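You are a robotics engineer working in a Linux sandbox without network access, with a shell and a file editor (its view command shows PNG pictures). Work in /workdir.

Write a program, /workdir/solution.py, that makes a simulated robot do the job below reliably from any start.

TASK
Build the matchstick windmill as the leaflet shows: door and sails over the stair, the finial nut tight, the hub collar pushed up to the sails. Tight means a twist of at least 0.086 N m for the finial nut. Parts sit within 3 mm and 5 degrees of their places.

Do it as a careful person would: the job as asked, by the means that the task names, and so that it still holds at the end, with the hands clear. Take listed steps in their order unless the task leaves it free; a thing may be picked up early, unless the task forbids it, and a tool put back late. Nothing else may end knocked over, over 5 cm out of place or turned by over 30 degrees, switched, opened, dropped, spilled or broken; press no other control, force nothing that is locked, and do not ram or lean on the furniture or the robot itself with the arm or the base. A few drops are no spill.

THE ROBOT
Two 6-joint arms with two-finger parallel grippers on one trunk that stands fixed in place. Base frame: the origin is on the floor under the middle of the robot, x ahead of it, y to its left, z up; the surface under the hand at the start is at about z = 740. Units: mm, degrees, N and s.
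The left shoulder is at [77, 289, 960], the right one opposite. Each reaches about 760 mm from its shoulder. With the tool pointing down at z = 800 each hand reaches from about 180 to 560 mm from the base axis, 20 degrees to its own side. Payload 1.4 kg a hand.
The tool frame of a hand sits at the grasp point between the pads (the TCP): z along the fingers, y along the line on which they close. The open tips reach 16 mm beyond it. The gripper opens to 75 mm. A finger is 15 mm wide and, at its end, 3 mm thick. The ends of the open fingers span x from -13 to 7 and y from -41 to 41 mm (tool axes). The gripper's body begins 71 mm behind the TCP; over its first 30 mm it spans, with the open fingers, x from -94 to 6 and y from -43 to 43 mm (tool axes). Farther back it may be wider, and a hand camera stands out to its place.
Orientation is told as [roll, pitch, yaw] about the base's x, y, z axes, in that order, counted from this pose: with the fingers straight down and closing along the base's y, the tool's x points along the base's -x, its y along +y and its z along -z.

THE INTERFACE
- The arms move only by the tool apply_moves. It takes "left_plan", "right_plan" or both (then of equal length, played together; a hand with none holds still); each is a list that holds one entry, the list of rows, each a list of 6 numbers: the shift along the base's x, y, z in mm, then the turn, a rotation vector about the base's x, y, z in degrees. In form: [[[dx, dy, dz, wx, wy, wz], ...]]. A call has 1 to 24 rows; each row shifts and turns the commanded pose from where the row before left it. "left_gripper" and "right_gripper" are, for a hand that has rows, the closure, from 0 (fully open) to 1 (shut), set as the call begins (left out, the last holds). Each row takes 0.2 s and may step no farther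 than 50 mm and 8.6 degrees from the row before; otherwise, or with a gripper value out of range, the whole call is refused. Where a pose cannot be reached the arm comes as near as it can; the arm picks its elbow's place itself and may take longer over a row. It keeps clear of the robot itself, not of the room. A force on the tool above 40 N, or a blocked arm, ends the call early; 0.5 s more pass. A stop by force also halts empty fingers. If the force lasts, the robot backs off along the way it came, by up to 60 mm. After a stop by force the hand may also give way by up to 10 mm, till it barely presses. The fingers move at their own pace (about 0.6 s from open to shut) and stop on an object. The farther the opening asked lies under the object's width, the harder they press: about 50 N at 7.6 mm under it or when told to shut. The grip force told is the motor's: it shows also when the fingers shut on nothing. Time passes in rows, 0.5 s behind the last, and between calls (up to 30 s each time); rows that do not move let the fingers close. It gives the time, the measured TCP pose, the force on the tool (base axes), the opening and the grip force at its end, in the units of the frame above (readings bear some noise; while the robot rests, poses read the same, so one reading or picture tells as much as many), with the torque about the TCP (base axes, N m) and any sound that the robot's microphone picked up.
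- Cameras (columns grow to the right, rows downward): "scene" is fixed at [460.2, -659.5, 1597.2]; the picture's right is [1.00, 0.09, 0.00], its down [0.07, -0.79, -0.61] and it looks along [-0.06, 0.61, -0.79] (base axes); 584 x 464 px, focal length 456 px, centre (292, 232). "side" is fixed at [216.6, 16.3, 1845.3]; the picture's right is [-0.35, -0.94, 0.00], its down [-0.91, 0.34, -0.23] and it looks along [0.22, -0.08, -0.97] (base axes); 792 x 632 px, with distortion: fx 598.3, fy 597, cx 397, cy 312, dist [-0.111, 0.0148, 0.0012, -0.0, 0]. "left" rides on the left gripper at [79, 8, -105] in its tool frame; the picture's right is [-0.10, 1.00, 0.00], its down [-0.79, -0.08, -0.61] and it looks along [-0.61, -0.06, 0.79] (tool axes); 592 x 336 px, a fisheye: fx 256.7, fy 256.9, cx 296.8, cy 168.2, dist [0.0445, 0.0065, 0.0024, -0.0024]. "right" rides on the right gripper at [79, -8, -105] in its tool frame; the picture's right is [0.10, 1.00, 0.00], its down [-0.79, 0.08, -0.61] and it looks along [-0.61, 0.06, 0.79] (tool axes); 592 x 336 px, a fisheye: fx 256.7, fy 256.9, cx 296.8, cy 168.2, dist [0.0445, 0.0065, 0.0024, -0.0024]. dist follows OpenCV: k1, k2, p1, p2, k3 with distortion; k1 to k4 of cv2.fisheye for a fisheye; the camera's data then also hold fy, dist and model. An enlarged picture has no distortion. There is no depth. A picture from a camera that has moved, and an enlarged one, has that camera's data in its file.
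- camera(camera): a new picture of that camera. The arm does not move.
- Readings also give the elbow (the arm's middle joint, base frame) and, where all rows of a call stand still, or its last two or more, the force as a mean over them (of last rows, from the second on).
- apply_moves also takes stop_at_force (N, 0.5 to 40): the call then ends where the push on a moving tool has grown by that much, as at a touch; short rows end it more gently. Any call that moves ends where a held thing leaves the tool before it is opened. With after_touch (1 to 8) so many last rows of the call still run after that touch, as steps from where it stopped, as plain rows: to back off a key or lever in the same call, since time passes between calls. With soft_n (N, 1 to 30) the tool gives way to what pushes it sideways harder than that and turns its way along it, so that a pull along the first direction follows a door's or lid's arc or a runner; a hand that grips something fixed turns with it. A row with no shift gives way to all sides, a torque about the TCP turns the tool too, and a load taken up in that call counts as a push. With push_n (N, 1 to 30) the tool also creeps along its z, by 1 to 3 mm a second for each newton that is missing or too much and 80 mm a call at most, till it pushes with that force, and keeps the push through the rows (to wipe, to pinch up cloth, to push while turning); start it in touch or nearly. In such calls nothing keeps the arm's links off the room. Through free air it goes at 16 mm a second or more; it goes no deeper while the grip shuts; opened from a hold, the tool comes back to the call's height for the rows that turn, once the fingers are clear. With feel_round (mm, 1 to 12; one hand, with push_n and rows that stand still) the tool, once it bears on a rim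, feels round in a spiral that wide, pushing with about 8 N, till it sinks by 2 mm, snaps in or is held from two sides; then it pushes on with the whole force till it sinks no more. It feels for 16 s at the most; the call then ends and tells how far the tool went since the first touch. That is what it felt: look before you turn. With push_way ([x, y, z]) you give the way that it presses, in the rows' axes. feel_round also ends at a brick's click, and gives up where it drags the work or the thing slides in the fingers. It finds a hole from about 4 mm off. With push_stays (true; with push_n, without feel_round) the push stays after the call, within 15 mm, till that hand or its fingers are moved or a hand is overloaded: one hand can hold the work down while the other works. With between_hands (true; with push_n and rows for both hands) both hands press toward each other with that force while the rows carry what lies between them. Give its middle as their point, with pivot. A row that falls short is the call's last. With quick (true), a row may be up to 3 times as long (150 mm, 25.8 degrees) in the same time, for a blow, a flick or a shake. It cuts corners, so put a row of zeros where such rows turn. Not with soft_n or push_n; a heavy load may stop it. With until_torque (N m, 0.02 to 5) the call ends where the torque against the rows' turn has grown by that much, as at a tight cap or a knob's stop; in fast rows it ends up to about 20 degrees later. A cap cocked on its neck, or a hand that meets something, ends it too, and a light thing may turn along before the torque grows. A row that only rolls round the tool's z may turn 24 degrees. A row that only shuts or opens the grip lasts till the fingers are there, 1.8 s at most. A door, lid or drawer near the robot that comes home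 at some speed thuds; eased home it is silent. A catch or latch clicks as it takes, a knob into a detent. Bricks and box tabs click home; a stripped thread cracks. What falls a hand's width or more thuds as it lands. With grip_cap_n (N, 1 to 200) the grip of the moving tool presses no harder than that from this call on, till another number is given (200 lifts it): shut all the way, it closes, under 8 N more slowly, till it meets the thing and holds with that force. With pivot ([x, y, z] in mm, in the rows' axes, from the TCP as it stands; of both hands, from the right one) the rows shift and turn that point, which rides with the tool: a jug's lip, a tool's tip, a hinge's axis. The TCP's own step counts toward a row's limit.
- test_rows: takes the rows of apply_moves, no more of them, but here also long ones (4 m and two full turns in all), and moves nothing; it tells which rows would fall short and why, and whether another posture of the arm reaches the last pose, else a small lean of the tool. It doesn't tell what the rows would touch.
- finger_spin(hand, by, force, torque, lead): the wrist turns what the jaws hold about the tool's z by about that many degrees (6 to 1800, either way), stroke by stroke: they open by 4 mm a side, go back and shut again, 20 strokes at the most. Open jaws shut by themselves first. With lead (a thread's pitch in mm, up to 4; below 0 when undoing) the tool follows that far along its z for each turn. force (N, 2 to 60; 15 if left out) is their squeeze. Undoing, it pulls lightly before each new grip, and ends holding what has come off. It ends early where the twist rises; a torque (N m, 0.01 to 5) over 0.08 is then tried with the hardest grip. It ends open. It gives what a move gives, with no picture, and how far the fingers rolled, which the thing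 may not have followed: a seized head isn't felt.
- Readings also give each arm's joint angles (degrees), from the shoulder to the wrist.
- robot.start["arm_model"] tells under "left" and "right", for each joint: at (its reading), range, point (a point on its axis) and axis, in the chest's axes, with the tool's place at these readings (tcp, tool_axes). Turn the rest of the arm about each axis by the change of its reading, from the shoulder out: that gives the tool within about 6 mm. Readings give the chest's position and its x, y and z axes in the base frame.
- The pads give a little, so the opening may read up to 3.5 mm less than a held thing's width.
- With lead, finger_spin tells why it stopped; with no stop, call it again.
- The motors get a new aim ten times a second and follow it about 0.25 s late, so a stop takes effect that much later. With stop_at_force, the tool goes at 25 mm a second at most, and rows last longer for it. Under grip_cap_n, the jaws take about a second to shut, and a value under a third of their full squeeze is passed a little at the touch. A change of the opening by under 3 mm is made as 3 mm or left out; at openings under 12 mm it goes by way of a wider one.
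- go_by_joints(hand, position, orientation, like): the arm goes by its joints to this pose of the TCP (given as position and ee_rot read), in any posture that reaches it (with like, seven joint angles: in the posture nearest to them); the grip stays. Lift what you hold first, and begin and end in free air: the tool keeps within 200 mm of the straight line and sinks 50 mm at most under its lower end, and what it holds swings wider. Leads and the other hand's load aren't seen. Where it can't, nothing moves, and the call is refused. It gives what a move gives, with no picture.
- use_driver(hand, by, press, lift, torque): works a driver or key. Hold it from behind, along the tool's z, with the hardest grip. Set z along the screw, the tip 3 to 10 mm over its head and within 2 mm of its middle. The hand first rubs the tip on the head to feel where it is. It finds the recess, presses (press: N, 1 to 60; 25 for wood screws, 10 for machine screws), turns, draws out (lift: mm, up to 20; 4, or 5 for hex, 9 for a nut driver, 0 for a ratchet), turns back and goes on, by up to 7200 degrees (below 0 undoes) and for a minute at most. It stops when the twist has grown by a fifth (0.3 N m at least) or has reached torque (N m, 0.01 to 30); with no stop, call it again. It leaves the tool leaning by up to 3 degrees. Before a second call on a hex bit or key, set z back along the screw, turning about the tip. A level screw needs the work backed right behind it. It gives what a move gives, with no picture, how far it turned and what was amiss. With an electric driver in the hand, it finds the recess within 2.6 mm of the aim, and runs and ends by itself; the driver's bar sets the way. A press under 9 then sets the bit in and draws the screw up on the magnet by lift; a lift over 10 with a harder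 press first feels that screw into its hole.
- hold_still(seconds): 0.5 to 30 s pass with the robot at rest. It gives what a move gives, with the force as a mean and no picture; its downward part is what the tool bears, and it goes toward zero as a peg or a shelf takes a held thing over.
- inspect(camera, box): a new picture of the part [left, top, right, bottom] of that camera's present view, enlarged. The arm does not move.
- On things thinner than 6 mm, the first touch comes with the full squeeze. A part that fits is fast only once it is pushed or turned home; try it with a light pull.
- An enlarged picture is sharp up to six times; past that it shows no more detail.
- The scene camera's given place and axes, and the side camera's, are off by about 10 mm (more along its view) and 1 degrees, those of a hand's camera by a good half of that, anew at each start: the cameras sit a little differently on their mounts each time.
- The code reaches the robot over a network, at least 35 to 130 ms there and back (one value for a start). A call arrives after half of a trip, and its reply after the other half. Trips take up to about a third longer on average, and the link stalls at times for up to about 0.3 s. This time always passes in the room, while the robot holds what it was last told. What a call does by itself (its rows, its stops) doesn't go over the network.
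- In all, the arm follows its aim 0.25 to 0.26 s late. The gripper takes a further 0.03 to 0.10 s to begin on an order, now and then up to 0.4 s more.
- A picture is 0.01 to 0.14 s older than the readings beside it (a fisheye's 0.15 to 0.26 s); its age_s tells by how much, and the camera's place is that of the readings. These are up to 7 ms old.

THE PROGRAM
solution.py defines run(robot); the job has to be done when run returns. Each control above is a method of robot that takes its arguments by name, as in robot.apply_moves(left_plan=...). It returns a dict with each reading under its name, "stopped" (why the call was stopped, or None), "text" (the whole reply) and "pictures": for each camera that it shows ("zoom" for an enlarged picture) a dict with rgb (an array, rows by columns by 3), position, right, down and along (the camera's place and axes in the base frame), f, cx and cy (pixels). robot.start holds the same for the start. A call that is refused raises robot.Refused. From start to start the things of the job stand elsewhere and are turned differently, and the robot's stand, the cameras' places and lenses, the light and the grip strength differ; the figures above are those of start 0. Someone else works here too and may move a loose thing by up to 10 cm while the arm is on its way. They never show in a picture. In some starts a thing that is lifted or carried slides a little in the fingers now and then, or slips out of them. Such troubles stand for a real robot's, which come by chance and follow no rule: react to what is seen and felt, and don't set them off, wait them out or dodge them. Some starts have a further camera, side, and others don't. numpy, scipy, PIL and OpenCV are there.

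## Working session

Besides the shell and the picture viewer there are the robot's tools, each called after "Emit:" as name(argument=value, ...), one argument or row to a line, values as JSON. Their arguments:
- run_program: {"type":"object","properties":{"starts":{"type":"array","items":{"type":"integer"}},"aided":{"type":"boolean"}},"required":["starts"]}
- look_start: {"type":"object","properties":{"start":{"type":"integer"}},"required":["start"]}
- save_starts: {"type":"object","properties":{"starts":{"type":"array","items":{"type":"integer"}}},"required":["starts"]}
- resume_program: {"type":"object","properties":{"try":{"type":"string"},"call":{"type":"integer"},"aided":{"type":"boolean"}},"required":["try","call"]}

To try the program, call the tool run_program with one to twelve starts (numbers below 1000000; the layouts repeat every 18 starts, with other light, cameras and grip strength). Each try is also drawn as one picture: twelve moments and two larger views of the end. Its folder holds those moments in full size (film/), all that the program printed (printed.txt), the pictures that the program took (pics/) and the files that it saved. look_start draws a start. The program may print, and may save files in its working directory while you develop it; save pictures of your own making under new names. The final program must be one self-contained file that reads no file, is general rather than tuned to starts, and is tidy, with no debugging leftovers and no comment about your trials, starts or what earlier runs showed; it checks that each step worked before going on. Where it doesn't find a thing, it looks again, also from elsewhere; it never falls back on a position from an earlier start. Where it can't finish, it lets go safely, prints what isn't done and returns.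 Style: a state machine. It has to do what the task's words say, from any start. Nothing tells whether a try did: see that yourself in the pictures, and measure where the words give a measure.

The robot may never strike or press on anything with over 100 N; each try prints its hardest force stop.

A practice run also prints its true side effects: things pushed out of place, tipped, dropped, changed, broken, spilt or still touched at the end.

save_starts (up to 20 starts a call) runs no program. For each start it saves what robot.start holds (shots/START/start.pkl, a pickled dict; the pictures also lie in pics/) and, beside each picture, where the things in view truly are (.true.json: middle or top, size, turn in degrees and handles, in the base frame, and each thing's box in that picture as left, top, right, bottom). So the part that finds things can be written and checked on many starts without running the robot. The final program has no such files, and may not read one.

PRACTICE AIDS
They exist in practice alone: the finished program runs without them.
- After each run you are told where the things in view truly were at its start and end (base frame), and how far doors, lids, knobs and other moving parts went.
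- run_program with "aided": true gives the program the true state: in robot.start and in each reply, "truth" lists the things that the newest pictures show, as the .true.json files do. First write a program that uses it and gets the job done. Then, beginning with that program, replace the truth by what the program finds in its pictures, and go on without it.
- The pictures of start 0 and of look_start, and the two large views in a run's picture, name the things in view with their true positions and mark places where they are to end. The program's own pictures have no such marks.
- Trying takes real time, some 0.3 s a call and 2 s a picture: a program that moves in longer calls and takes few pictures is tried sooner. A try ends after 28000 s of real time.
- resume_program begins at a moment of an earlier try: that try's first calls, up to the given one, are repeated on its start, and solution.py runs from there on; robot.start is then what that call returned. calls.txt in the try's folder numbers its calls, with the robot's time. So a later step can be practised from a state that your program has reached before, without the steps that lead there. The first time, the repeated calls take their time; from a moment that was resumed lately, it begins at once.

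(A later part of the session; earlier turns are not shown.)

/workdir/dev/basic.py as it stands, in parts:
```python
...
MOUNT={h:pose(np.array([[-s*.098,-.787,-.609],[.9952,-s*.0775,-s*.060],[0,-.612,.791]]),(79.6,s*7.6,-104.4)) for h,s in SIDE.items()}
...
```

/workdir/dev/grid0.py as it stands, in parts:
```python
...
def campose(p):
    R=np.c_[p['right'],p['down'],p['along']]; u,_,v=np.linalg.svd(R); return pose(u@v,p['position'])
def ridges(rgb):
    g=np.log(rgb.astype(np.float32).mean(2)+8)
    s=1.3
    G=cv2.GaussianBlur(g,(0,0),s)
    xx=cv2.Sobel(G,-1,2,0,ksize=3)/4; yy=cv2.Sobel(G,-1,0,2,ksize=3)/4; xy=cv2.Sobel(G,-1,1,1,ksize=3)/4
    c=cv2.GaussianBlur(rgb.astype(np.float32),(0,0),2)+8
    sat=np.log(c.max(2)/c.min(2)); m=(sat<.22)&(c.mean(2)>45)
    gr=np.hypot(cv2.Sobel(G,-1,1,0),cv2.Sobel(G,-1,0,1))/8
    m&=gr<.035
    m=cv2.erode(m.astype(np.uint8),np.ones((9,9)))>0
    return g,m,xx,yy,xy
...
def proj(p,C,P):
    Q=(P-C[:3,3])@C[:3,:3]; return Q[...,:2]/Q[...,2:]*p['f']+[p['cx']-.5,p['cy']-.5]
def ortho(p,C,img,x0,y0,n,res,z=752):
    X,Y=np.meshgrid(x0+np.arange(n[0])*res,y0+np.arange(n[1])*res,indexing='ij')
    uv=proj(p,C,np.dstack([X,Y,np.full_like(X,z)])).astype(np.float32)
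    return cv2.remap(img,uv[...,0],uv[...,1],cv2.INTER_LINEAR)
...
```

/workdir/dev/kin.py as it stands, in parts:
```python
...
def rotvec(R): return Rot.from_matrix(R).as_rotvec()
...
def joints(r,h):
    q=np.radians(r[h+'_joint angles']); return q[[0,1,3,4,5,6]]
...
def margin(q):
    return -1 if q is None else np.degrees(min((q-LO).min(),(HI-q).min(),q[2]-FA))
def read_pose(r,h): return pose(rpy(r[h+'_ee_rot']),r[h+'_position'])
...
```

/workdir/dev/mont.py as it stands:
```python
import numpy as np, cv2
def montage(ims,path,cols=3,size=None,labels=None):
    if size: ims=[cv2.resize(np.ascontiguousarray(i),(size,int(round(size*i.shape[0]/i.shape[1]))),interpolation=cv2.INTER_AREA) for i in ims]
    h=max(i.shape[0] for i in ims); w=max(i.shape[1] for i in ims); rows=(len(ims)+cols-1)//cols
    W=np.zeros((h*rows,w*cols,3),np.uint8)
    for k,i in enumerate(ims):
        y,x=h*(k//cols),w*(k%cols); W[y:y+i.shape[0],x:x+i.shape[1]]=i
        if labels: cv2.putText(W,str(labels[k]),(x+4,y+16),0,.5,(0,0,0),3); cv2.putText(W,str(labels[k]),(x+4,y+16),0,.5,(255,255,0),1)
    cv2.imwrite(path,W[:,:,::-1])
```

```bash
cd /workdir; ls tmp; export OMP_NUM_THREADS=1 OPENBLAS_NUM_THREADS=1; cat > dev/t1.py <<'EOF'
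from grid1 import *
L=pickle.load(open('runs/004_start0/log.pkl','rb')); out=pickle.load(open('tmp/cams004.pkl','rb'))
s=[]
for i,l in enumerate(L):
    C=campose(l['zoom']); C2,q,n=out[i]
    s.append('%2d%s %5.1f %5.1f %5.1f |%4.0f %4.0f %4.0f| %.2f %4d'%(i,l['h'][0],*np.degrees(rotvec(C2[:3,:3]@C[:3,:3].T)),*(C2[:3,3]-C[:3,3]),q,min(n)))
for i in range(32): print(s[i],'   ',s[i+32])
EOF
python3 dev/t1.py
```

```text
a.png
b.png
c.png
cams004.pkl
d.png
e.png
scenes0.png
scenes1.png
 0l   3.1   1.5  -0.5 | -15   10    2| 0.56 3579     32r  -1.4  -0.2   2.5 | -12  -10    7| 0.24 2147
 1l   3.7   2.1  -0.5 | -18   -8   -3| 0.45 3396     33r  -2.6  -4.9   1.4 |  12   12  -16| 0.13  919
 2l   3.8   1.1  -1.0 |  -8   -8   -4| 0.55 2367     34r  -2.1  -0.0   1.8 |  -5   -3    7| 0.34 2357
 3l   2.7   1.7  -0.4 |  16  -14   -1| 0.49 4036     35r  -2.1  -5.8   2.4 |  13  -10  -23| 0.16  655
 4l   3.0   0.5  -1.8 |  31  -11    4| 0.62 2739     36r  -2.7  -2.6   1.5 |  28   -5   -4| 0.21 1261
 5l   4.0   0.6  -0.6 |   8   14   -4| 0.72 2541     37r  -2.6  -2.8   1.4 |  -8   -4  -20| 0.17  922
 6l   5.9  -3.4   1.3 | -10    1  -14| 0.21  790     38r  -2.0  -0.2   1.7 |  -3   -3    8| 0.31 1777
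 7l   2.9   1.1  -0.4 | -11    8   -2| 0.52 3519     39r  -1.7   0.7   2.5 |   3   -9    6| 0.28 1847
 8l   2.2   1.8  -1.5 |  13  -14    1| 0.50 4904     40r  -1.6  -0.7   2.2 |   9   -8    5| 0.29 2863
 9l   2.6   2.7  -0.8 |  19  -13   -3| 0.46 4529     41r  -2.4  -4.8   1.2 |  12  -20   18| 0.12  891
10l   3.1   1.9  -1.0 | -11  -11   -3| 0.43 3714     42r  -2.5  -0.3   1.1 |  -6  -12    6| 0.35 2562
11l   1.9   2.3  -0.4 |  14  -16   -1| 0.53 5041     43r  -1.9   0.7   2.3 |  -8   -7    5| 0.32 1881
12l   1.9   1.6  -1.5 | -15  -21    3| 0.47 3811     44r  -1.6  -0.5   2.4 |  17   -9    6| 0.30 3792
13l   2.7   2.0  -0.6 |   2  -20   -5| 0.65 4112     45r  -2.6  -3.1   1.4 |  -8    1  -23| 0.20  822
14l   3.5   1.1  -1.3 |   1   12   -5| 0.73 4491     46r  -2.3  -0.3   1.4 |  -5   -5    8| 0.30 1551
15l   1.5   2.1  -0.6 |   5  -15   -3| 0.61 4299     47r  -2.0   0.3   2.6 |  -8    0    4| 0.35 2985
16l   1.5   2.8  -1.2 |   8   14    0| 0.45 3825     48r  -1.6  -0.7   2.3 |  -3   -9    6| 0.34 3941
17l   1.7   3.5  -0.7 | -23   14   -2| 0.38 3139     49r  -2.6  -5.6   1.3 | -10  -16   25| 0.12  828
18l   2.2   2.5  -1.0 |   7   14   -3| 0.44 2962     50r  -2.5  -0.8   1.3 |  -4   -4    7| 0.40 3983
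19l   1.0   2.7  -0.4 |  13   21   -1| 0.52 3527     51r  -2.0  -0.0   2.3 |  -8    0    4| 0.39 3143
20l   1.1   2.5  -1.2 | -10   14    1| 0.52 6904     52r  -2.3  -0.5   1.8 |   4   -9    5| 0.32 2487
21l   1.5   3.3  -0.5 | -12    4   -2| 0.45 5324     53r  -2.9   0.3   1.4 |  -9  -13    5| 0.33 2173
22l   2.2   2.6  -0.8 |   6   14   -3| 0.50 6006     54r  -2.5  -1.1   1.2 | -14  -14    7| 0.31 2083
23l   0.7   2.6  -0.5 | -17   21   -2| 0.58 6898     55r  -2.2   0.1   2.3 | -18  -10    4| 0.35 2492
24l   0.1   2.5  -1.5 | -11   -2    1| 0.53 3699     56r  -1.8  -1.0   2.1 |  -2  -10    6| 0.38 4923
25l   0.2   3.5  -0.7 |   6    7   -3| 0.39 3013     57r  -3.0  -0.6   1.3 |  -7   -5    4| 0.39 4611
26l   0.9   3.0  -1.1 | -15    9   -2| 0.46 3771     58r  -2.6  -1.6   1.1 |  -3   -4    7| 0.41 5092
27l  -0.4   2.7  -0.4 |  -8   -3   -3| 0.54 3973     59r  -2.3  -0.8   2.5 |  -7   -2    3| 0.38 5253
28r  -2.2  -1.2   2.5 |  -1   13    1| 0.21  644     60r  -2.4  -0.9   1.5 | -14  -11    4| 0.26 2149
29r  -1.8  -3.2   1.8 | -10   10  -16| 0.16  850     61r  -3.0  -0.1   1.3 | -19  -14    4| 0.33 2409
30r  -2.0   0.1   1.7 |  -4    6    8| 0.29  592     62r  -1.2  -0.3   2.1 |  -7  -12    8| 0.25 1225
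31r  -1.7   1.7   2.4 |  13   -7    9| 0.23  753     63r  -2.2  -0.4   2.1 |  12  -10    3| 0.31 2370
```

```bash
cd /workdir
mkdir -p src; cat > src/a_geometry.py <<'EOF'
import itertools

import cv2
import numpy as np
from scipy.spatial import ConvexHull
from scipy.spatial.transform import Rotation

# ----------------------------------------------------------------------------
# Rigid motions (mm and radians; a pose is a 4 x 4 matrix, or a stack of them)
# ----------------------------------------------------------------------------

X, Y, Z = np.eye(3)
DEG = np.pi / 180
DOWN = np.diag([-1.0, 1.0, -1.0])


def unit(v):
    return v / (np.linalg.norm(v, axis=-1, keepdims=True) + 1e-12)


def norm(v):
    return np.linalg.norm(v, axis=-1)


def turn(axis, angle):
    """Rotation by angle (a number or an array) about a unit axis."""
    cross = np.array([[0, -axis[2], axis[1]], [axis[2], 0, -axis[0]], [-axis[1], axis[0], 0]])
    angle = np.asarray(angle, float)[..., None, None]
    return np.eye(3) + np.sin(angle) * cross + (1 - np.cos(angle)) * (cross @ cross)


def expm(vector):
    return turn(unit(vector), norm(vector))


def rotvec(rot):
    return Rotation.from_matrix(rot).as_rotvec()


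def pose(rot=np.eye(3), at=(0, 0, 0)):
    rot, at = np.asarray(rot, float), np.asarray(at, float)
    out = np.zeros(np.broadcast_shapes(rot.shape[:-2], at.shape[:-1]) + (4, 4))
    out[..., :3, :3], out[..., :3, 3], out[..., 3, 3] = rot, at, 1
    return out


def shift(*at):
    return pose(at=at if len(at) == 3 else at[0])


def inv(p):
    rot = np.swapaxes(p[..., :3, :3], -1, -2)
    return pose(rot, -(rot @ p[..., :3, 3:])[..., 0])


def apply(p, points):
    return np.asarray(points, float) @ np.swapaxes(p[..., :3, :3], -1, -2) + (
        p[:3, 3] if p.ndim == 2 else p[..., None, :3, 3])


def about(centre, rot):
    """The motion that turns by rot about the point centre."""
    return pose(rot, centre - rot @ centre)


def gap(a, b):
    """Shift and rotation vector that lead from pose a to pose b."""
    return np.r_[b[:3, 3] - a[:3, 3], rotvec(b[:3, :3] @ a[:3, :3].T)]


def moved(p, step):
    """Pose p shifted by step[:3] and turned about its own origin by step[3:]."""
    return pose(expm(step[3:]) @ p[:3, :3], p[:3, 3] + step[:3])


def aligning(a, b):
    """The least rotation that takes direction a to direction b."""
    a, b = unit(np.asarray(a, float)), unit(np.asarray(b, float))
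    axis = np.cross(a, b)
    if norm(axis) < 1e-9:
        axis = np.cross(a, X if abs(a[0]) < 0.9 else Y)
    return turn(unit(axis), np.arccos(np.clip(a @ b, -1, 1)))


def tool_axes(heading, lean, roll=0.0):
    """Tool axes: fingers down, rolled, leant forward and turned to a heading."""
    return turn(Z, heading) @ turn(Y, -np.asarray(lean)) @ DOWN @ turn(Z, roll)
EOF
cat > src/c_shapes.py <<'EOF'
from a_geometry import *

# ----------------------------------------------------------------------------
# Shapes: unions of convex solids, each of one material
# ----------------------------------------------------------------------------

(WOOD, BROWN, RED, GREEN, BLUE, BRASS, STEEL, WHITE, DARK, BEECH, RIM, MAT, TABLE, BLACK,
 OTHER) = range(15)


class Shape:
    """A union of convex solids, with points along their edges and a ray caster."""

    def __init__(self, solids, spacing=2.0):
        self.solids = solids
        planes, self.first, self.faces, ends, sides = [], [], [], [], []
        start = 0
        for corners, _ in solids:
            hull = ConvexHull(corners)
            own = np.unique(hull.equations.round(6) + 0.0, axis=0)
            on = np.abs(corners @ own[:, :3].T + own[:, 3]) < 1e-3
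            for i, j in itertools.combinations(range(len(own)), 2):
                shared = np.flatnonzero(on[:, i] & on[:, j])
                if len(shared) == 2:
                    ends.append(start + shared)
                    sides.append((len(planes) + i, len(planes) + j))
            self.first.append(len(planes))
            planes.extend(own)
            start += len(corners)
        self.corners = np.vstack([corners for corners, _ in solids])
        self.normals, self.offsets = np.array(planes)[:, :3], np.array(planes)[:, 3]
        self.materials = np.array([material for _, material in solids])
        self.owner = np.repeat(np.arange(len(solids)), np.diff(self.first + [len(planes)]))
        self.low, self.high = self.corners.min(0), self.corners.max(0)
        self.centre = (self.low + self.high) / 2
        self.radius = norm(self.corners - self.centre).max()

        ends, sides = np.array(ends), np.array(sides)
        span = self.corners[ends[:, 1]] - self.corners[ends[:, 0]]
        count = np.where(norm(span) < 0.8, 0, np.clip(np.round(norm(span) / spacing), 1, 150))
        edge = np.repeat(np.arange(len(ends)), count.astype(int))
        self.share = np.concatenate([(np.arange(n) + 0.5) / n for n in count if n])[:, None]
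        self.ends, self.sides = ends[edge], sides[edge]
        self.edge_points = self.corners[self.ends[:, 0]] + self.share * span[edge]
        self.edge_steps = span[edge] / count[edge, None]

    def cast(self, origin, rays):
        """Distance to the first hit of each unit ray (inf for none) and the plane that is hit."""
        depth, plane = np.full(len(rays), np.inf), np.zeros(len(rays), int)
        to_centre = self.centre - origin
        near = np.flatnonzero(norm(np.cross(rays, to_centre)) < self.radius)
        if len(near):
            slope = (rays[near] @ self.normals.T).astype(np.float32)
            slope[slope == 0] = 1e-9
            reach = -(self.normals @ origin + self.offsets).astype(np.float32) / slope
            entering = np.where(slope < 0, reach, -np.inf)
            enter = np.maximum.reduceat(entering, self.first, axis=1)
            leave = np.minimum.reduceat(np.where(slope > 0, reach, np.inf), self.first, axis=1)
            enter[(enter > leave) | (enter < 0)] = np.inf
            depth[near] = enter.min(1)
            plane[near] = np.argmax(entering == depth[near, None].astype(np.float32), axis=1)
        return depth, plane


def box(xs, ys, zs, material):
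    """A box; a single number stands for a width about zero."""
    spans = [(-s / 2, s / 2) if np.isscalar(s) else s for s in (xs, ys, zs)]
    return np.array(list(itertools.product(*spans)), float), material


def stack(sides, levels, material, at=(0, 0)):
    """A convex solid through regular polygons, given as (height, width across flats)."""
    angles = (np.arange(sides) + 0.5) * 2 * np.pi / sides
    ring = np.c_[np.cos(angles), np.sin(angles)] / np.cos(np.pi / sides) / 2
    return np.vstack([np.c_[ring * width + at, np.full(sides, z)] for z, width in levels]), material


def placed(p, solids):
    return [(apply(p, corners), material) for corners, material in solids]


LAID = pose(turn(Y, 90 * DEG))      # takes a solid's z axis to x
EOF
cat > dev/gen.py <<'EOF'
# parametric generators used to measure the kit
import sys; sys.path.insert(0,'/workdir/src')
from c_shapes import *
def peg(z,w,h,c,at=(0,0)): return stack(4,[(z,w),(z+h-c,w),(z+h,w-2*c)],WOOD,at)
def wall(w0,w1,h,ys,zs,mat,k):
    pts=np.array([[-(w0+(w1-w0)*z/h)/2-d,y,z] for y in ys for z in zs for d in (0.1,-0.5)])
    return pts@turn(Z,k*90*DEG).T,mat
def door_tier(w0=60,w1=55,h=32,pw=16,ph=9,pc=1,dw=14,d0=10,d1=28):
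    return [stack(8,[(0,w0),(h,w1)],BROWN),peg(h,pw,ph,pc),wall(w0,w1,h,(-dw/2,dw/2),(d0,d1),WHITE,0)]
def tier(col):
    def f(w0=55,w1=49,h=32,hb=24,pw=16,ph=9,pc=1,dw=7,d0=8,d1=18):
        wb=w0+(w1-w0)*hb/h
        return [stack(8,[(0,w0),(hb,wb)],WOOD),stack(8,[(hb,wb),(h,w1)],col),peg(h,pw,ph,pc)]+[wall(w0,w1,h,(-dw/2,dw/2),(d0,d1),DARK,k) for k in range(4)]
    return f
def gallery(w0=84,t=5,w1=50,h=20,pw=16,ph=9,pc=1):
    return [stack(8,[(0,w0),(t,w0)],BROWN),stack(8,[(t,w1),(h,w1)],BROWN),peg(h,pw,ph,pc)]
def stair(x0=-16,x1=-8,x2=0,x3=16,w=24,h1=4.3,h2=8.6,h3=13):
    return [box((x0,x3),w,(0,h1),WOOD),box((x1,x3),w,(h1,h2),WOOD),box((x2,x3),w,(h2,h3),WOOD)]
def head(x0=-30,x1=45,w=40,h=26,pw=16,ph=7,pc=1,sd=5,top=58,s0=24,s1=39,sw=5.5,hw=8.5,hz=14):
    return [box((x0,x1),w,(0,h),WOOD),peg(h,pw,ph,pc),stack(16,[(h+ph,sd),(top,sd)],STEEL),box((s0,s1),sw,(h-1,h+.1),DARK),box((x0-.1,x0+1),hw,(hz-hw/2,hz+hw/2),DARK)]
def roof(w=44,h0=8,h=22,w1=18,hw=6.5):
    return [stack(4,[(0,w),(h0,w),(h,w1)],RED),box(hw,hw,(h-1,h+.1),DARK)]
def nut(d=18,h=14,bd=9,bz=19,top=25,hd=6):
    r=bd/2
    return [stack(20,[(0,d),(h,d)],BRASS),stack(12,[(bz+r*np.sin(a),bd*np.cos(a)) for a in np.radians([-70,-35,0,30])]+[(top,1.0)],BRASS),stack(12,[(-.1,hd),(1,hd)],DARK)]
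def shaft(x0=-46,xb=-16,x1=19,w=8,bw=16,c=1):
    return placed(LAID,[stack(4,[(x0,w-2*c),(x0+c,w),(x1-c,w),(x1,w-2*c)],WOOD),stack(4,[(xb,bw),(0,bw)],BROWN)])
def collar(w=22,t=12,hw=9):
    return placed(LAID,[stack(8,[(-t/2,w),(t/2,w)],GREEN)])+[box(t+.2,hw,hw,DARK)]
def sail(col):
    def f(t=7,hub=24,hl=24,l=66,l0=19,bw=24,bt=3,hw=9):
        return [box(t,hl,hub,col),box(t+.2,hw,hw,DARK),box(bt,(l0,l),bw,OTHER),box(bt,(-l,-l0),bw,OTHER)]
    return f
def vane(t=5,x0=-7,xt=7,x1=27,top=53,z0=14,z1=30,z2=45):
    return [(np.array([[x,y,z] for y in (-t/2,t/2) for x,z in [(x0,z0),(xt,z0),(x1,z1),(x1,top),(x0,top)]],float),WOOD),box((x0,xt),t,(0,z0),WOOD)]
def ground(lx=136,ly=116,h=14,px=10,pw=16,ph=9,pc=1,sx=-30,sw=10,sh=6,sc=1,cw=8,ch=10,cx=100,cy=84,g=.5):
    s=[box(lx,ly,(0,h),GREEN),peg(h,pw,ph,pc,(px,0)),peg(h,sw,sh,sc,(sx,0))]
    for k in (-1,1):
        s+=[box((k*(lx/2+g),k*(lx/2+g+cw)),cy,(0,ch),BEECH),box(cx,(k*(ly/2+g),k*(ly/2+g+cw)),(0,ch),BEECH)]
    return s
EOF
cat > dev/grid2.py <<'EOF'
from grid0 import *
# camera poses of run 004 from the mat: rotation from cams004, position from the major lines
def ridge_img(p):
    g,m,*_=ridges(p['rgb'])
    r=cv2.GaussianBlur(g,(0,0),1.0)-cv2.GaussianBlur(g,(0,0),2.5)
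    return (np.clip(r,-.04,.04)*m).astype(np.float32),m.astype(np.float32)
def comb(p,C,r,m,edge):
    sc=[]
    O=ortho(p,C,r,edge[0]-25,edge[1]-865,(700,1780),.5); M=ortho(p,C,m,edge[0]-25,edge[1]-865,(700,1780),.5)
    for a in (0,1):
        pr=O.sum(1-a)/np.sqrt(M.sum(1-a)+50); x=np.arange(len(pr))*.5+(-25 if a==0 else -865)
        sh=np.arange(-24,24.1,.25); lines=np.arange(50,300,50) if a==0 else -np.arange(50,840,50)
        v=np.interp(sh[:,None]+lines,x,pr).sum(1)
        lines=np.arange(10,300,10) if a==0 else -np.arange(10,840,10)
        v+=.4*np.interp(sh[:,None]+lines,x,pr).sum(1)
        sc.append((v.max(),sh[v.argmax()]))
    return sc
def polish(p,C,r,m,edge):
    P=[];A=[]
    for a in (0,1):
        lines=(edge[0]+np.arange(10,300,10)) if a==0 else (edge[1]-np.arange(10,840,10))
        other=(edge[1]-np.arange(20,830,20)) if a==0 else (edge[0]+np.arange(20,290,20))
        for k,l in enumerate(lines):
            for o in other: P.append([l,o,752] if a==0 else [o,l,752]); A.append((a,k%5==4))
    P=np.array(P,float);A=np.array(A)
    uv=proj(p,C,P); k=(uv>0).all(1)&(uv<591).all(1)&((P-C[:3,3])@C[:3,2]>0); P=P[k];A=A[k]
    for rng,sig in ((3,1),(2,.5),(1,.25),(1,.12)):
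        n=np.eye(3)[A[:,0]]; t=np.eye(3)[1-A[:,0]]; s=np.arange(-rng,rng+.01,.2); u=np.arange(-9,9.1,.6)
        Q=P[:,None,None]+s[None,:,None,None]*n[:,None,None]+u[None,None,:,None]*t[:,None,None]
        uv=proj(p,C,Q).astype(np.float32).reshape(len(P),-1,2)
        pr=cv2.remap(r,uv[...,0],uv[...,1],1).reshape(len(P),len(s),len(u)).mean(2)
        i=np.clip(pr.argmax(1),1,len(s)-2); I=np.arange(len(P)); a,b,c=pr[I,i-1],pr[I,i],pr[I,i+1]
        d=s[i]+.2*np.clip(.5*(c-a)/(2*b-a-c+1e-9),-1,1); w=np.clip(b/.005,0,4)**2*(b>.002)
        V=P-C[:3,3]; g=n.copy(); g[:,2]=-V[I,A[:,0]]/V[:,2]; J=np.c_[g,np.cross(V,g)]; dl=np.zeros(6)
        for it in range(6):
            e=d+J@dl; ww=w/(1+(e/sig)**2)**2; dl=-np.linalg.solve(J.T@(J*ww[:,None])+np.eye(6)*1e-3,J.T@(ww*d))
        C=pose(expm(dl[3:])@C[:3,:3],C[:3,3]+dl[:3])
    return C,(w*(np.abs(e)<.25)).sum()/w.sum(),np.median(np.abs(e[w>1]))
if __name__=='__main__':
    L=pickle.load(open('runs/004_start0/log.pkl','rb')); old=pickle.load(open('tmp/cams004.pkl','rb')); out=[];s=[]
    for i,l in enumerate(L):
        p=l['zoom']; C0=campose(p); C=old[i][0].copy(); r,m=ridge_img(p); C[:2,3]=C0[:2,3]
        sc=comb(p,C,r,m,(324,450)); C[0,3]-=sc[0][1]; C[1,3]-=sc[1][1]
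        C,q,e=polish(p,C,r,m,(324,450)); out.append((C,q))
        s.append('%2d%s %5.1f %5.1f %5.1f |%5.1f %5.1f %5.1f| %.2f %.2f'%(i,l['h'][0],*np.degrees(rotvec(C[:3,:3]@C0[:3,:3].T)),*(C[:3,3]-C0[:3,3]),q,e))
    for i in range(32): print(s[i],'   ',s[i+32])
    pickle.dump(out,open('tmp/cams004b.pkl','wb'))
EOF
export OMP_NUM_THREADS=1 OPENBLAS_NUM_THREADS=1; time python3 dev/grid2.py
```

```text
 0l   3.0   1.5  -0.6 |  4.9  10.1   2.0| 0.93 0.04     32r  -1.4   0.0   2.5 | -1.4 -10.1   7.4| 0.89 0.07
 1l   3.7   2.1  -0.5 |  2.1  -8.1  -2.7| 0.90 0.05     33r  -2.6  -5.2   1.3 |  9.5   1.7 -17.1| 0.67 0.21
 2l   3.8   1.1  -1.0 |  2.5  12.1  -3.5| 0.92 0.05     34r  -2.1  -0.0   1.8 | -4.7  -2.5   6.9| 0.92 0.09
 3l   2.7   1.7  -0.4 |  6.2   6.2  -1.0| 0.94 0.05     35r  -1.9  -8.1   2.4 | 12.0   2.9 -39.6| 0.79 0.14
 4l   2.9   0.5  -1.8 | 10.5 -10.9   3.4| 0.91 0.03     36r  -2.0  -0.2   1.9 | -2.3  -0.4   6.4| 0.96 0.04
 5l   3.9   0.6  -0.7 |  7.8  14.5  -4.1| 0.91 0.05     37r  -2.1   0.8   1.9 | -7.8  -0.3   9.0| 0.94 0.04
 6l   5.9  -3.2   1.3 | -9.6   1.7 -13.3| 0.59 0.41     38r  -2.2  -0.4   1.6 | -3.6  -1.3   7.7| 0.94 0.06
 7l   2.9   1.0  -0.4 |  9.0   8.3  -1.9| 0.93 0.03     39r  -1.6   0.7   2.6 | -7.2   9.9   6.0| 0.92 0.04
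 8l   2.3   1.8  -1.4 |-17.4 -14.0   1.4| 0.94 0.03     40r  -1.6  -0.6   2.2 | -1.0  -7.7   5.6| 0.96 0.05
 9l   2.6   2.8  -0.8 |-20.6 -22.6  -2.6| 0.96 0.05     41r  -1.3  -3.6   2.5 | 19.9 -28.9  30.3| 0.76 0.04
10l   3.1   1.9  -1.0 |-10.6 -11.5  -3.0| 0.96 0.03     42r  -2.5  -0.2   1.1 | -5.9  -1.8   6.5| 0.93 0.08
11l   1.8   2.3  -0.4 | -5.6 -16.0  -1.0| 0.95 0.04     43r  -1.9   0.6   2.3 | -8.5   2.2   4.2| 0.94 0.06
12l   1.9   1.6  -1.5 |  5.5 -21.5   3.2| 0.89 0.04     44r  -1.6  -0.6   2.4 | -3.3  -8.6   6.0| 0.90 0.06
13l   2.8   2.0  -0.6 |  1.9 -20.3  -4.9| 0.91 0.08     45r  -2.5   0.3   1.4 | -9.5  -2.9   4.4| 0.91 0.09
14l   3.5   1.1  -1.3 |  1.1 -17.7  -5.4| 0.89 0.09     46r  -2.6  -0.5   1.2 | -5.4  -2.6   6.8| 0.92 0.08
15l   1.5   2.1  -0.5 |  4.8 -15.3  -2.9| 0.93 0.05     47r  -2.0   0.3   2.6 | -8.3   0.2   3.9| 0.90 0.07
16l   1.5   2.8  -1.1 |-12.0   3.7   0.4| 0.94 0.03     48r  -1.6  -0.7   2.3 | -3.2   0.8   6.1| 0.92 0.06
17l   1.7   3.5  -0.7 |-23.2  23.7  -2.2| 0.96 0.03     49r  -2.8  -5.6   1.2 |-11.1 -14.1  25.7| 0.60 0.28
18l   2.2   2.6  -1.0 |-12.9  14.3  -2.3| 0.93 0.04     50r  -2.6  -0.9   1.2 | -4.8  -3.3   6.2| 0.90 0.08
19l   1.0   2.7  -0.5 |  3.1  21.6  -1.0| 0.96 0.03     51r  -2.0  -0.0   2.3 | -8.1  -0.0   3.6| 0.93 0.07
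20l   1.2   2.5  -1.1 |  0.3   4.2   0.7| 0.87 0.03     52r  -2.2  -0.6   1.8 | -5.7  -9.5   5.2| 0.94 0.04
21l   1.5   3.3  -0.5 | -2.3   4.3  -2.4| 0.90 0.04     53r  -2.9   0.3   1.4 | -9.5 -12.7   4.4| 0.93 0.06
22l   2.2   2.6  -0.8 | -3.5   3.7  -2.9| 0.92 0.04     54r  -2.7  -1.2   1.1 | -4.4  -2.4   6.7| 0.92 0.06
23l   0.7   2.6  -0.5 |  2.7  20.9  -1.9| 0.87 0.03     55r  -2.2   0.1   2.4 | -8.2  -0.2   3.6| 0.93 0.06
24l   0.1   2.5  -1.5 |-10.9  -1.4   0.6| 0.95 0.03     56r  -1.8  -1.0   2.1 | -2.0  -0.2   5.8| 0.93 0.06
25l   0.1   3.4  -0.8 | -3.7  -2.5  -3.8| 0.93 0.05     57r  -3.0  -0.6   1.3 | -7.2  -5.1   4.1| 0.90 0.08
26l   0.9   3.0  -1.1 |-14.7  -1.5  -2.4| 0.94 0.02     58r  -2.6  -1.7   1.1 | -3.1  -3.7   6.9| 0.87 0.08
27l  -0.4   2.7  -0.4 |  2.2  -3.2  -3.1| 0.94 0.04     59r  -2.3  -0.8   2.5 | -6.8  -2.3   2.4| 0.87 0.08
28r  -1.8   0.4   2.6 | -4.7  10.6   7.1| 0.94 0.03     60r  -2.5  -0.9   1.4 |-13.7  -9.9   3.9| 0.93 0.06
29r  -1.8   1.6   1.9 | -0.8   9.8   6.8| 0.94 0.06     61r  -3.0  -0.1   1.3 | -8.6  -3.8   4.2| 0.90 0.07
30r  -2.3  -0.2   1.5 | -4.7  -1.6   6.9| 0.95 0.04     62r  -2.6  -1.6   1.1 | -3.8  -2.2   6.8| 0.90 0.08
31r  -1.5   1.1   2.5 |-18.3  -8.4   6.4| 0.96 0.04     63r  -2.3  -0.3   2.1 |-17.7   0.3   3.4| 0.94 0.07
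real	0m9.462s
user	0m8.530s
sys	0m1.296s
```

```bash
cd /workdir; export OMP_NUM_THREADS=1 OPENBLAS_NUM_THREADS=1; sed -i 's/m&=gr<.035/m\&=gr<.09/' dev/grid0.py; python3 dev/grid2.py > tmp/o.txt; cat > dev/errfit.py <<'EOF'
from grid0 import *
from scipy.optimize import least_squares
L=pickle.load(open('runs/004_start0/log.pkl','rb')); cams=pickle.load(open('tmp/cams004b.pkl','rb'))
def grav(h,q):
    T,F=fk(h,q,True); s=SIDE[h]
    ms=[(1.2,(F[1]@[0,0,132,1])[:3],1),(1.0,(F[2]@[122,0,55,1])[:3],2),(.45,(F[3]@[60,0,20,1])[:3],3),(.35,(F[4]@[20,0,0,1])[:3],4),(.7,(T@[-35,0,-95,1])[:3],5)]
    ax=[-s*F[0][:3,2],F[1][:3,1],F[2][:3,1],F[3][:3,1],s*F[4][:3,2],-s*F[5][:3,0]]
    return np.array([sum(np.cross(p-F[j][:3,3],[0,0,-9.81*m])@ax[j] for m,p,k in ms if k>=j)/1000 for j in range(6)])
def fit(h,use,idx,show=True):
    Q=[joints(L[i]['r'],h) for i in idx]; G=[grav(h,q) for q in Q]; E=[ik(h,L[i]['cmd'])-q for i,q in zip(idx,Q)]
    Q=[ik(h,read_pose(L[i]['r'],h)) for i in idx]
    def res(x):
        out=[]
        for i,q,g,e in zip(idx,Q,G,E):
            qt=q+np.radians(x[:6])
            if 'g' in use: qt=qt+np.radians(x[6:12]*g)
            if 'b' in use: qt=qt+np.radians(x[12:18]*np.tanh(g/.1))
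            if 'e' in use: qt=qt+np.radians(x[18:24]*np.tanh(e/.002))
            if 's' in use: qt=qt+np.radians(x[30:36]*np.sin(q)+x[36:42]*np.cos(q))
            C=fk(h,qt)@MOUNT[h]@pose(expm(np.radians(x[27:30])),x[24:27]); M=cams[i][0]
            if 'o' in use: C=pose(expm(np.radians(x[45:48])),x[42:45])@C
            d=M[:3,3]-C[:3,3]; d[:2]=(d[:2]+5)%10-5 if wrap else d[:2]
            out.append(np.r_[d,5*np.degrees(rotvec(M[:3,:3]@C[:3,:3].T))])
        return np.r_[np.ravel(out),x*.03]
    wrap=False; x=least_squares(res,np.zeros(48),loss='cauchy',f_scale=2).x
    wrap=True; x=least_squares(res,x,loss='cauchy',f_scale=1).x
    r=res(x)[:-48].reshape(-1,6); print(h,use,'rms mm',r[:,:3].std(0),'deg',r[:,3:].std(0)/5)
    if show: print(x.reshape(-1,6)[[0,1,2,3,4]])
    return x
for h in SIDE:
    idx=[i for i,l in enumerate(L) if l['h']==h and cams[i][1]>.85]
    for use in ('','g','gb','gbe','gbes','gbeo'): fit(h,use,idx,use=='gbe')
EOF
python3 dev/errfit.py; head -8 tmp/o.txt
```

```text
left  rms mm [1.47 2.81 3.8 ] deg [0.29 0.16 0.15]
left g rms mm [2.23 2.72 0.94] deg [0.3  0.27 0.15]
left gb rms mm [2.17 2.71 0.96] deg [0.3  0.27 0.15]
left gbe rms mm [1.96 2.63 1.  ] deg [0.31 0.26 0.11]
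[[ 0.39  0.47 -7.09  3.01  1.2  -2.48]
 [ 0.   -0.1   2.64 -2.17 -1.45  1.18]
 [ 0.    0.47 -7.08  0.91 -0.17 13.52]
 [-0.09  0.03  0.21 -0.03 -0.16 -0.01]
 [ 2.08  1.21  8.63 -0.05  1.   -1.17]]
left gbes rms mm [0.93 2.56 0.77] deg [0.37 0.38 0.11]
left gbeo rms mm [0.41 0.4  0.33] deg [0.05 0.08 0.11]
right  rms mm [0.73 0.62 0.64] deg [0.23 0.16 0.16]
right g rms mm [0.74 0.58 0.38] deg [0.21 0.11 0.12]
right gb rms mm [0.75 0.57 0.39] deg [0.21 0.11 0.12]
right gbe rms mm [0.73 0.53 0.33] deg [0.17 0.07 0.1 ]
[[ 0.52 -0.39  0.1   0.19  1.19 -1.  ]
 [-0.    0.04  0.03  0.79  3.17  0.19]
 [-0.   -0.39  0.09 -0.44 -0.31  1.92]
 [-0.12 -0.06 -0.09 -0.11 -0.25 -0.1 ]
 [ 0.08  2.74 -4.96 -0.1   0.54 -0.97]]
right gbes rms mm [0.69 0.57 0.24] deg [0.16 0.06 0.1 ]
right gbeo rms mm [0.34 0.53 0.24] deg [0.05 0.06 0.1 ]
 0l   3.0   1.5  -0.6 |  4.8  10.1   1.9| 0.90 0.04     32r  -1.5  -0.2   2.4 | -2.4   0.3   6.4| 0.93 0.07
 1l   3.7   2.1  -0.6 |  2.1  11.9  -2.7| 0.85 0.05     33r  -2.5  -4.9   1.3 | -0.9   1.4 -14.5| 0.64 0.27
 2l   3.8   1.1  -1.0 |  2.5  12.1  -3.5| 0.90 0.05     34r  -2.1  -0.1   1.8 | -4.7  -2.5   6.8| 0.89 0.09
 3l   2.7   1.7  -0.4 |  6.1   6.0  -0.9| 0.89 0.05     35r  -1.9  -5.3   2.4 | 13.6   9.7 -18.2| 0.47 0.33
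 4l   2.9   0.5  -1.8 | 10.4 -10.6   3.2| 0.91 0.03     36r  -2.1  -0.4   1.9 | -2.9   0.1   5.9| 0.98 0.03
 5l   3.9   0.6  -0.7 |  7.8  14.5  -4.0| 0.84 0.05     37r  -2.1   0.7   1.9 | -8.0  -0.0   8.2| 0.96 0.05
 6l   5.8  -3.1   1.2 | -8.8   2.3 -12.9| 0.58 0.47     38r  -2.2  -0.4   1.6 | -3.6  -1.3   7.7| 0.97 0.06
 7l   2.9   1.1  -0.4 |  9.1   8.4  -1.9| 0.93 0.03     39r  -1.6   0.6   2.6 | -7.6  -0.0   5.3| 0.96 0.04
```

```bash
cd /workdir; export OMP_NUM_THREADS=1 OPENBLAS_NUM_THREADS=1; sed -i "s/for use in ('','g','gb','gbe','gbes','gbeo'): fit(h,use,idx,use=='gbe')/for use in ('o','go','eo','geo','geso'): fit(h,use,idx,use in('geo',))/; s/\[\[0,1,2,3,4\]\])/[[0,1,3,4,7]])/; s/x\*.03\]/x*.1]/" dev/errfit.py; python3 dev/errfit.py
```

```text
left o rms mm [0.8  0.67 0.58] deg [0.09 0.13 0.15]
left go rms mm [0.69 0.61 0.53] deg [0.06 0.08 0.16]
left eo rms mm [0.61 0.47 0.43] deg [0.08 0.15 0.1 ]
left geo rms mm [0.47 0.41 0.3 ] deg [0.06 0.09 0.11]
[[-4.86 -0.17  0.44  3.7   1.2  -2.19]
 [ 0.    0.05 -0.07  0.42  1.94 -0.14]
 [-0.16 -0.05  0.01  0.   -0.07 -0.02]
 [ 1.43 -3.09 -1.41 -0.61  0.77 -0.92]
 [ 2.49  2.51 -7.63 -0.09 -0.94 -5.18]]
left geso rms mm [0.44 0.37 0.24] deg [0.05 0.06 0.09]
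right o rms mm [0.42 0.76 0.33] deg [0.07 0.17 0.15]
right go rms mm [0.34 0.59 0.24] deg [0.05 0.1  0.12]
right eo rms mm [0.43 0.73 0.32] deg [0.07 0.16 0.13]
right geo rms mm [0.34 0.55 0.25] deg [0.04 0.08 0.11]
[[-2.17 -0.05 -0.31 -0.73  1.32 -1.58]
 [-0.    0.04  0.19  0.64  1.75  3.16]
 [-0.08 -0.04 -0.04 -0.07 -0.08 -0.08]
 [-0.35  2.35 -4.41  0.2   0.4  -0.63]
 [ 0.63  0.86  1.33  0.04 -0.86  2.49]]
right geso rms mm [0.29 0.46 0.21] deg [0.04 0.05 0.08]
```

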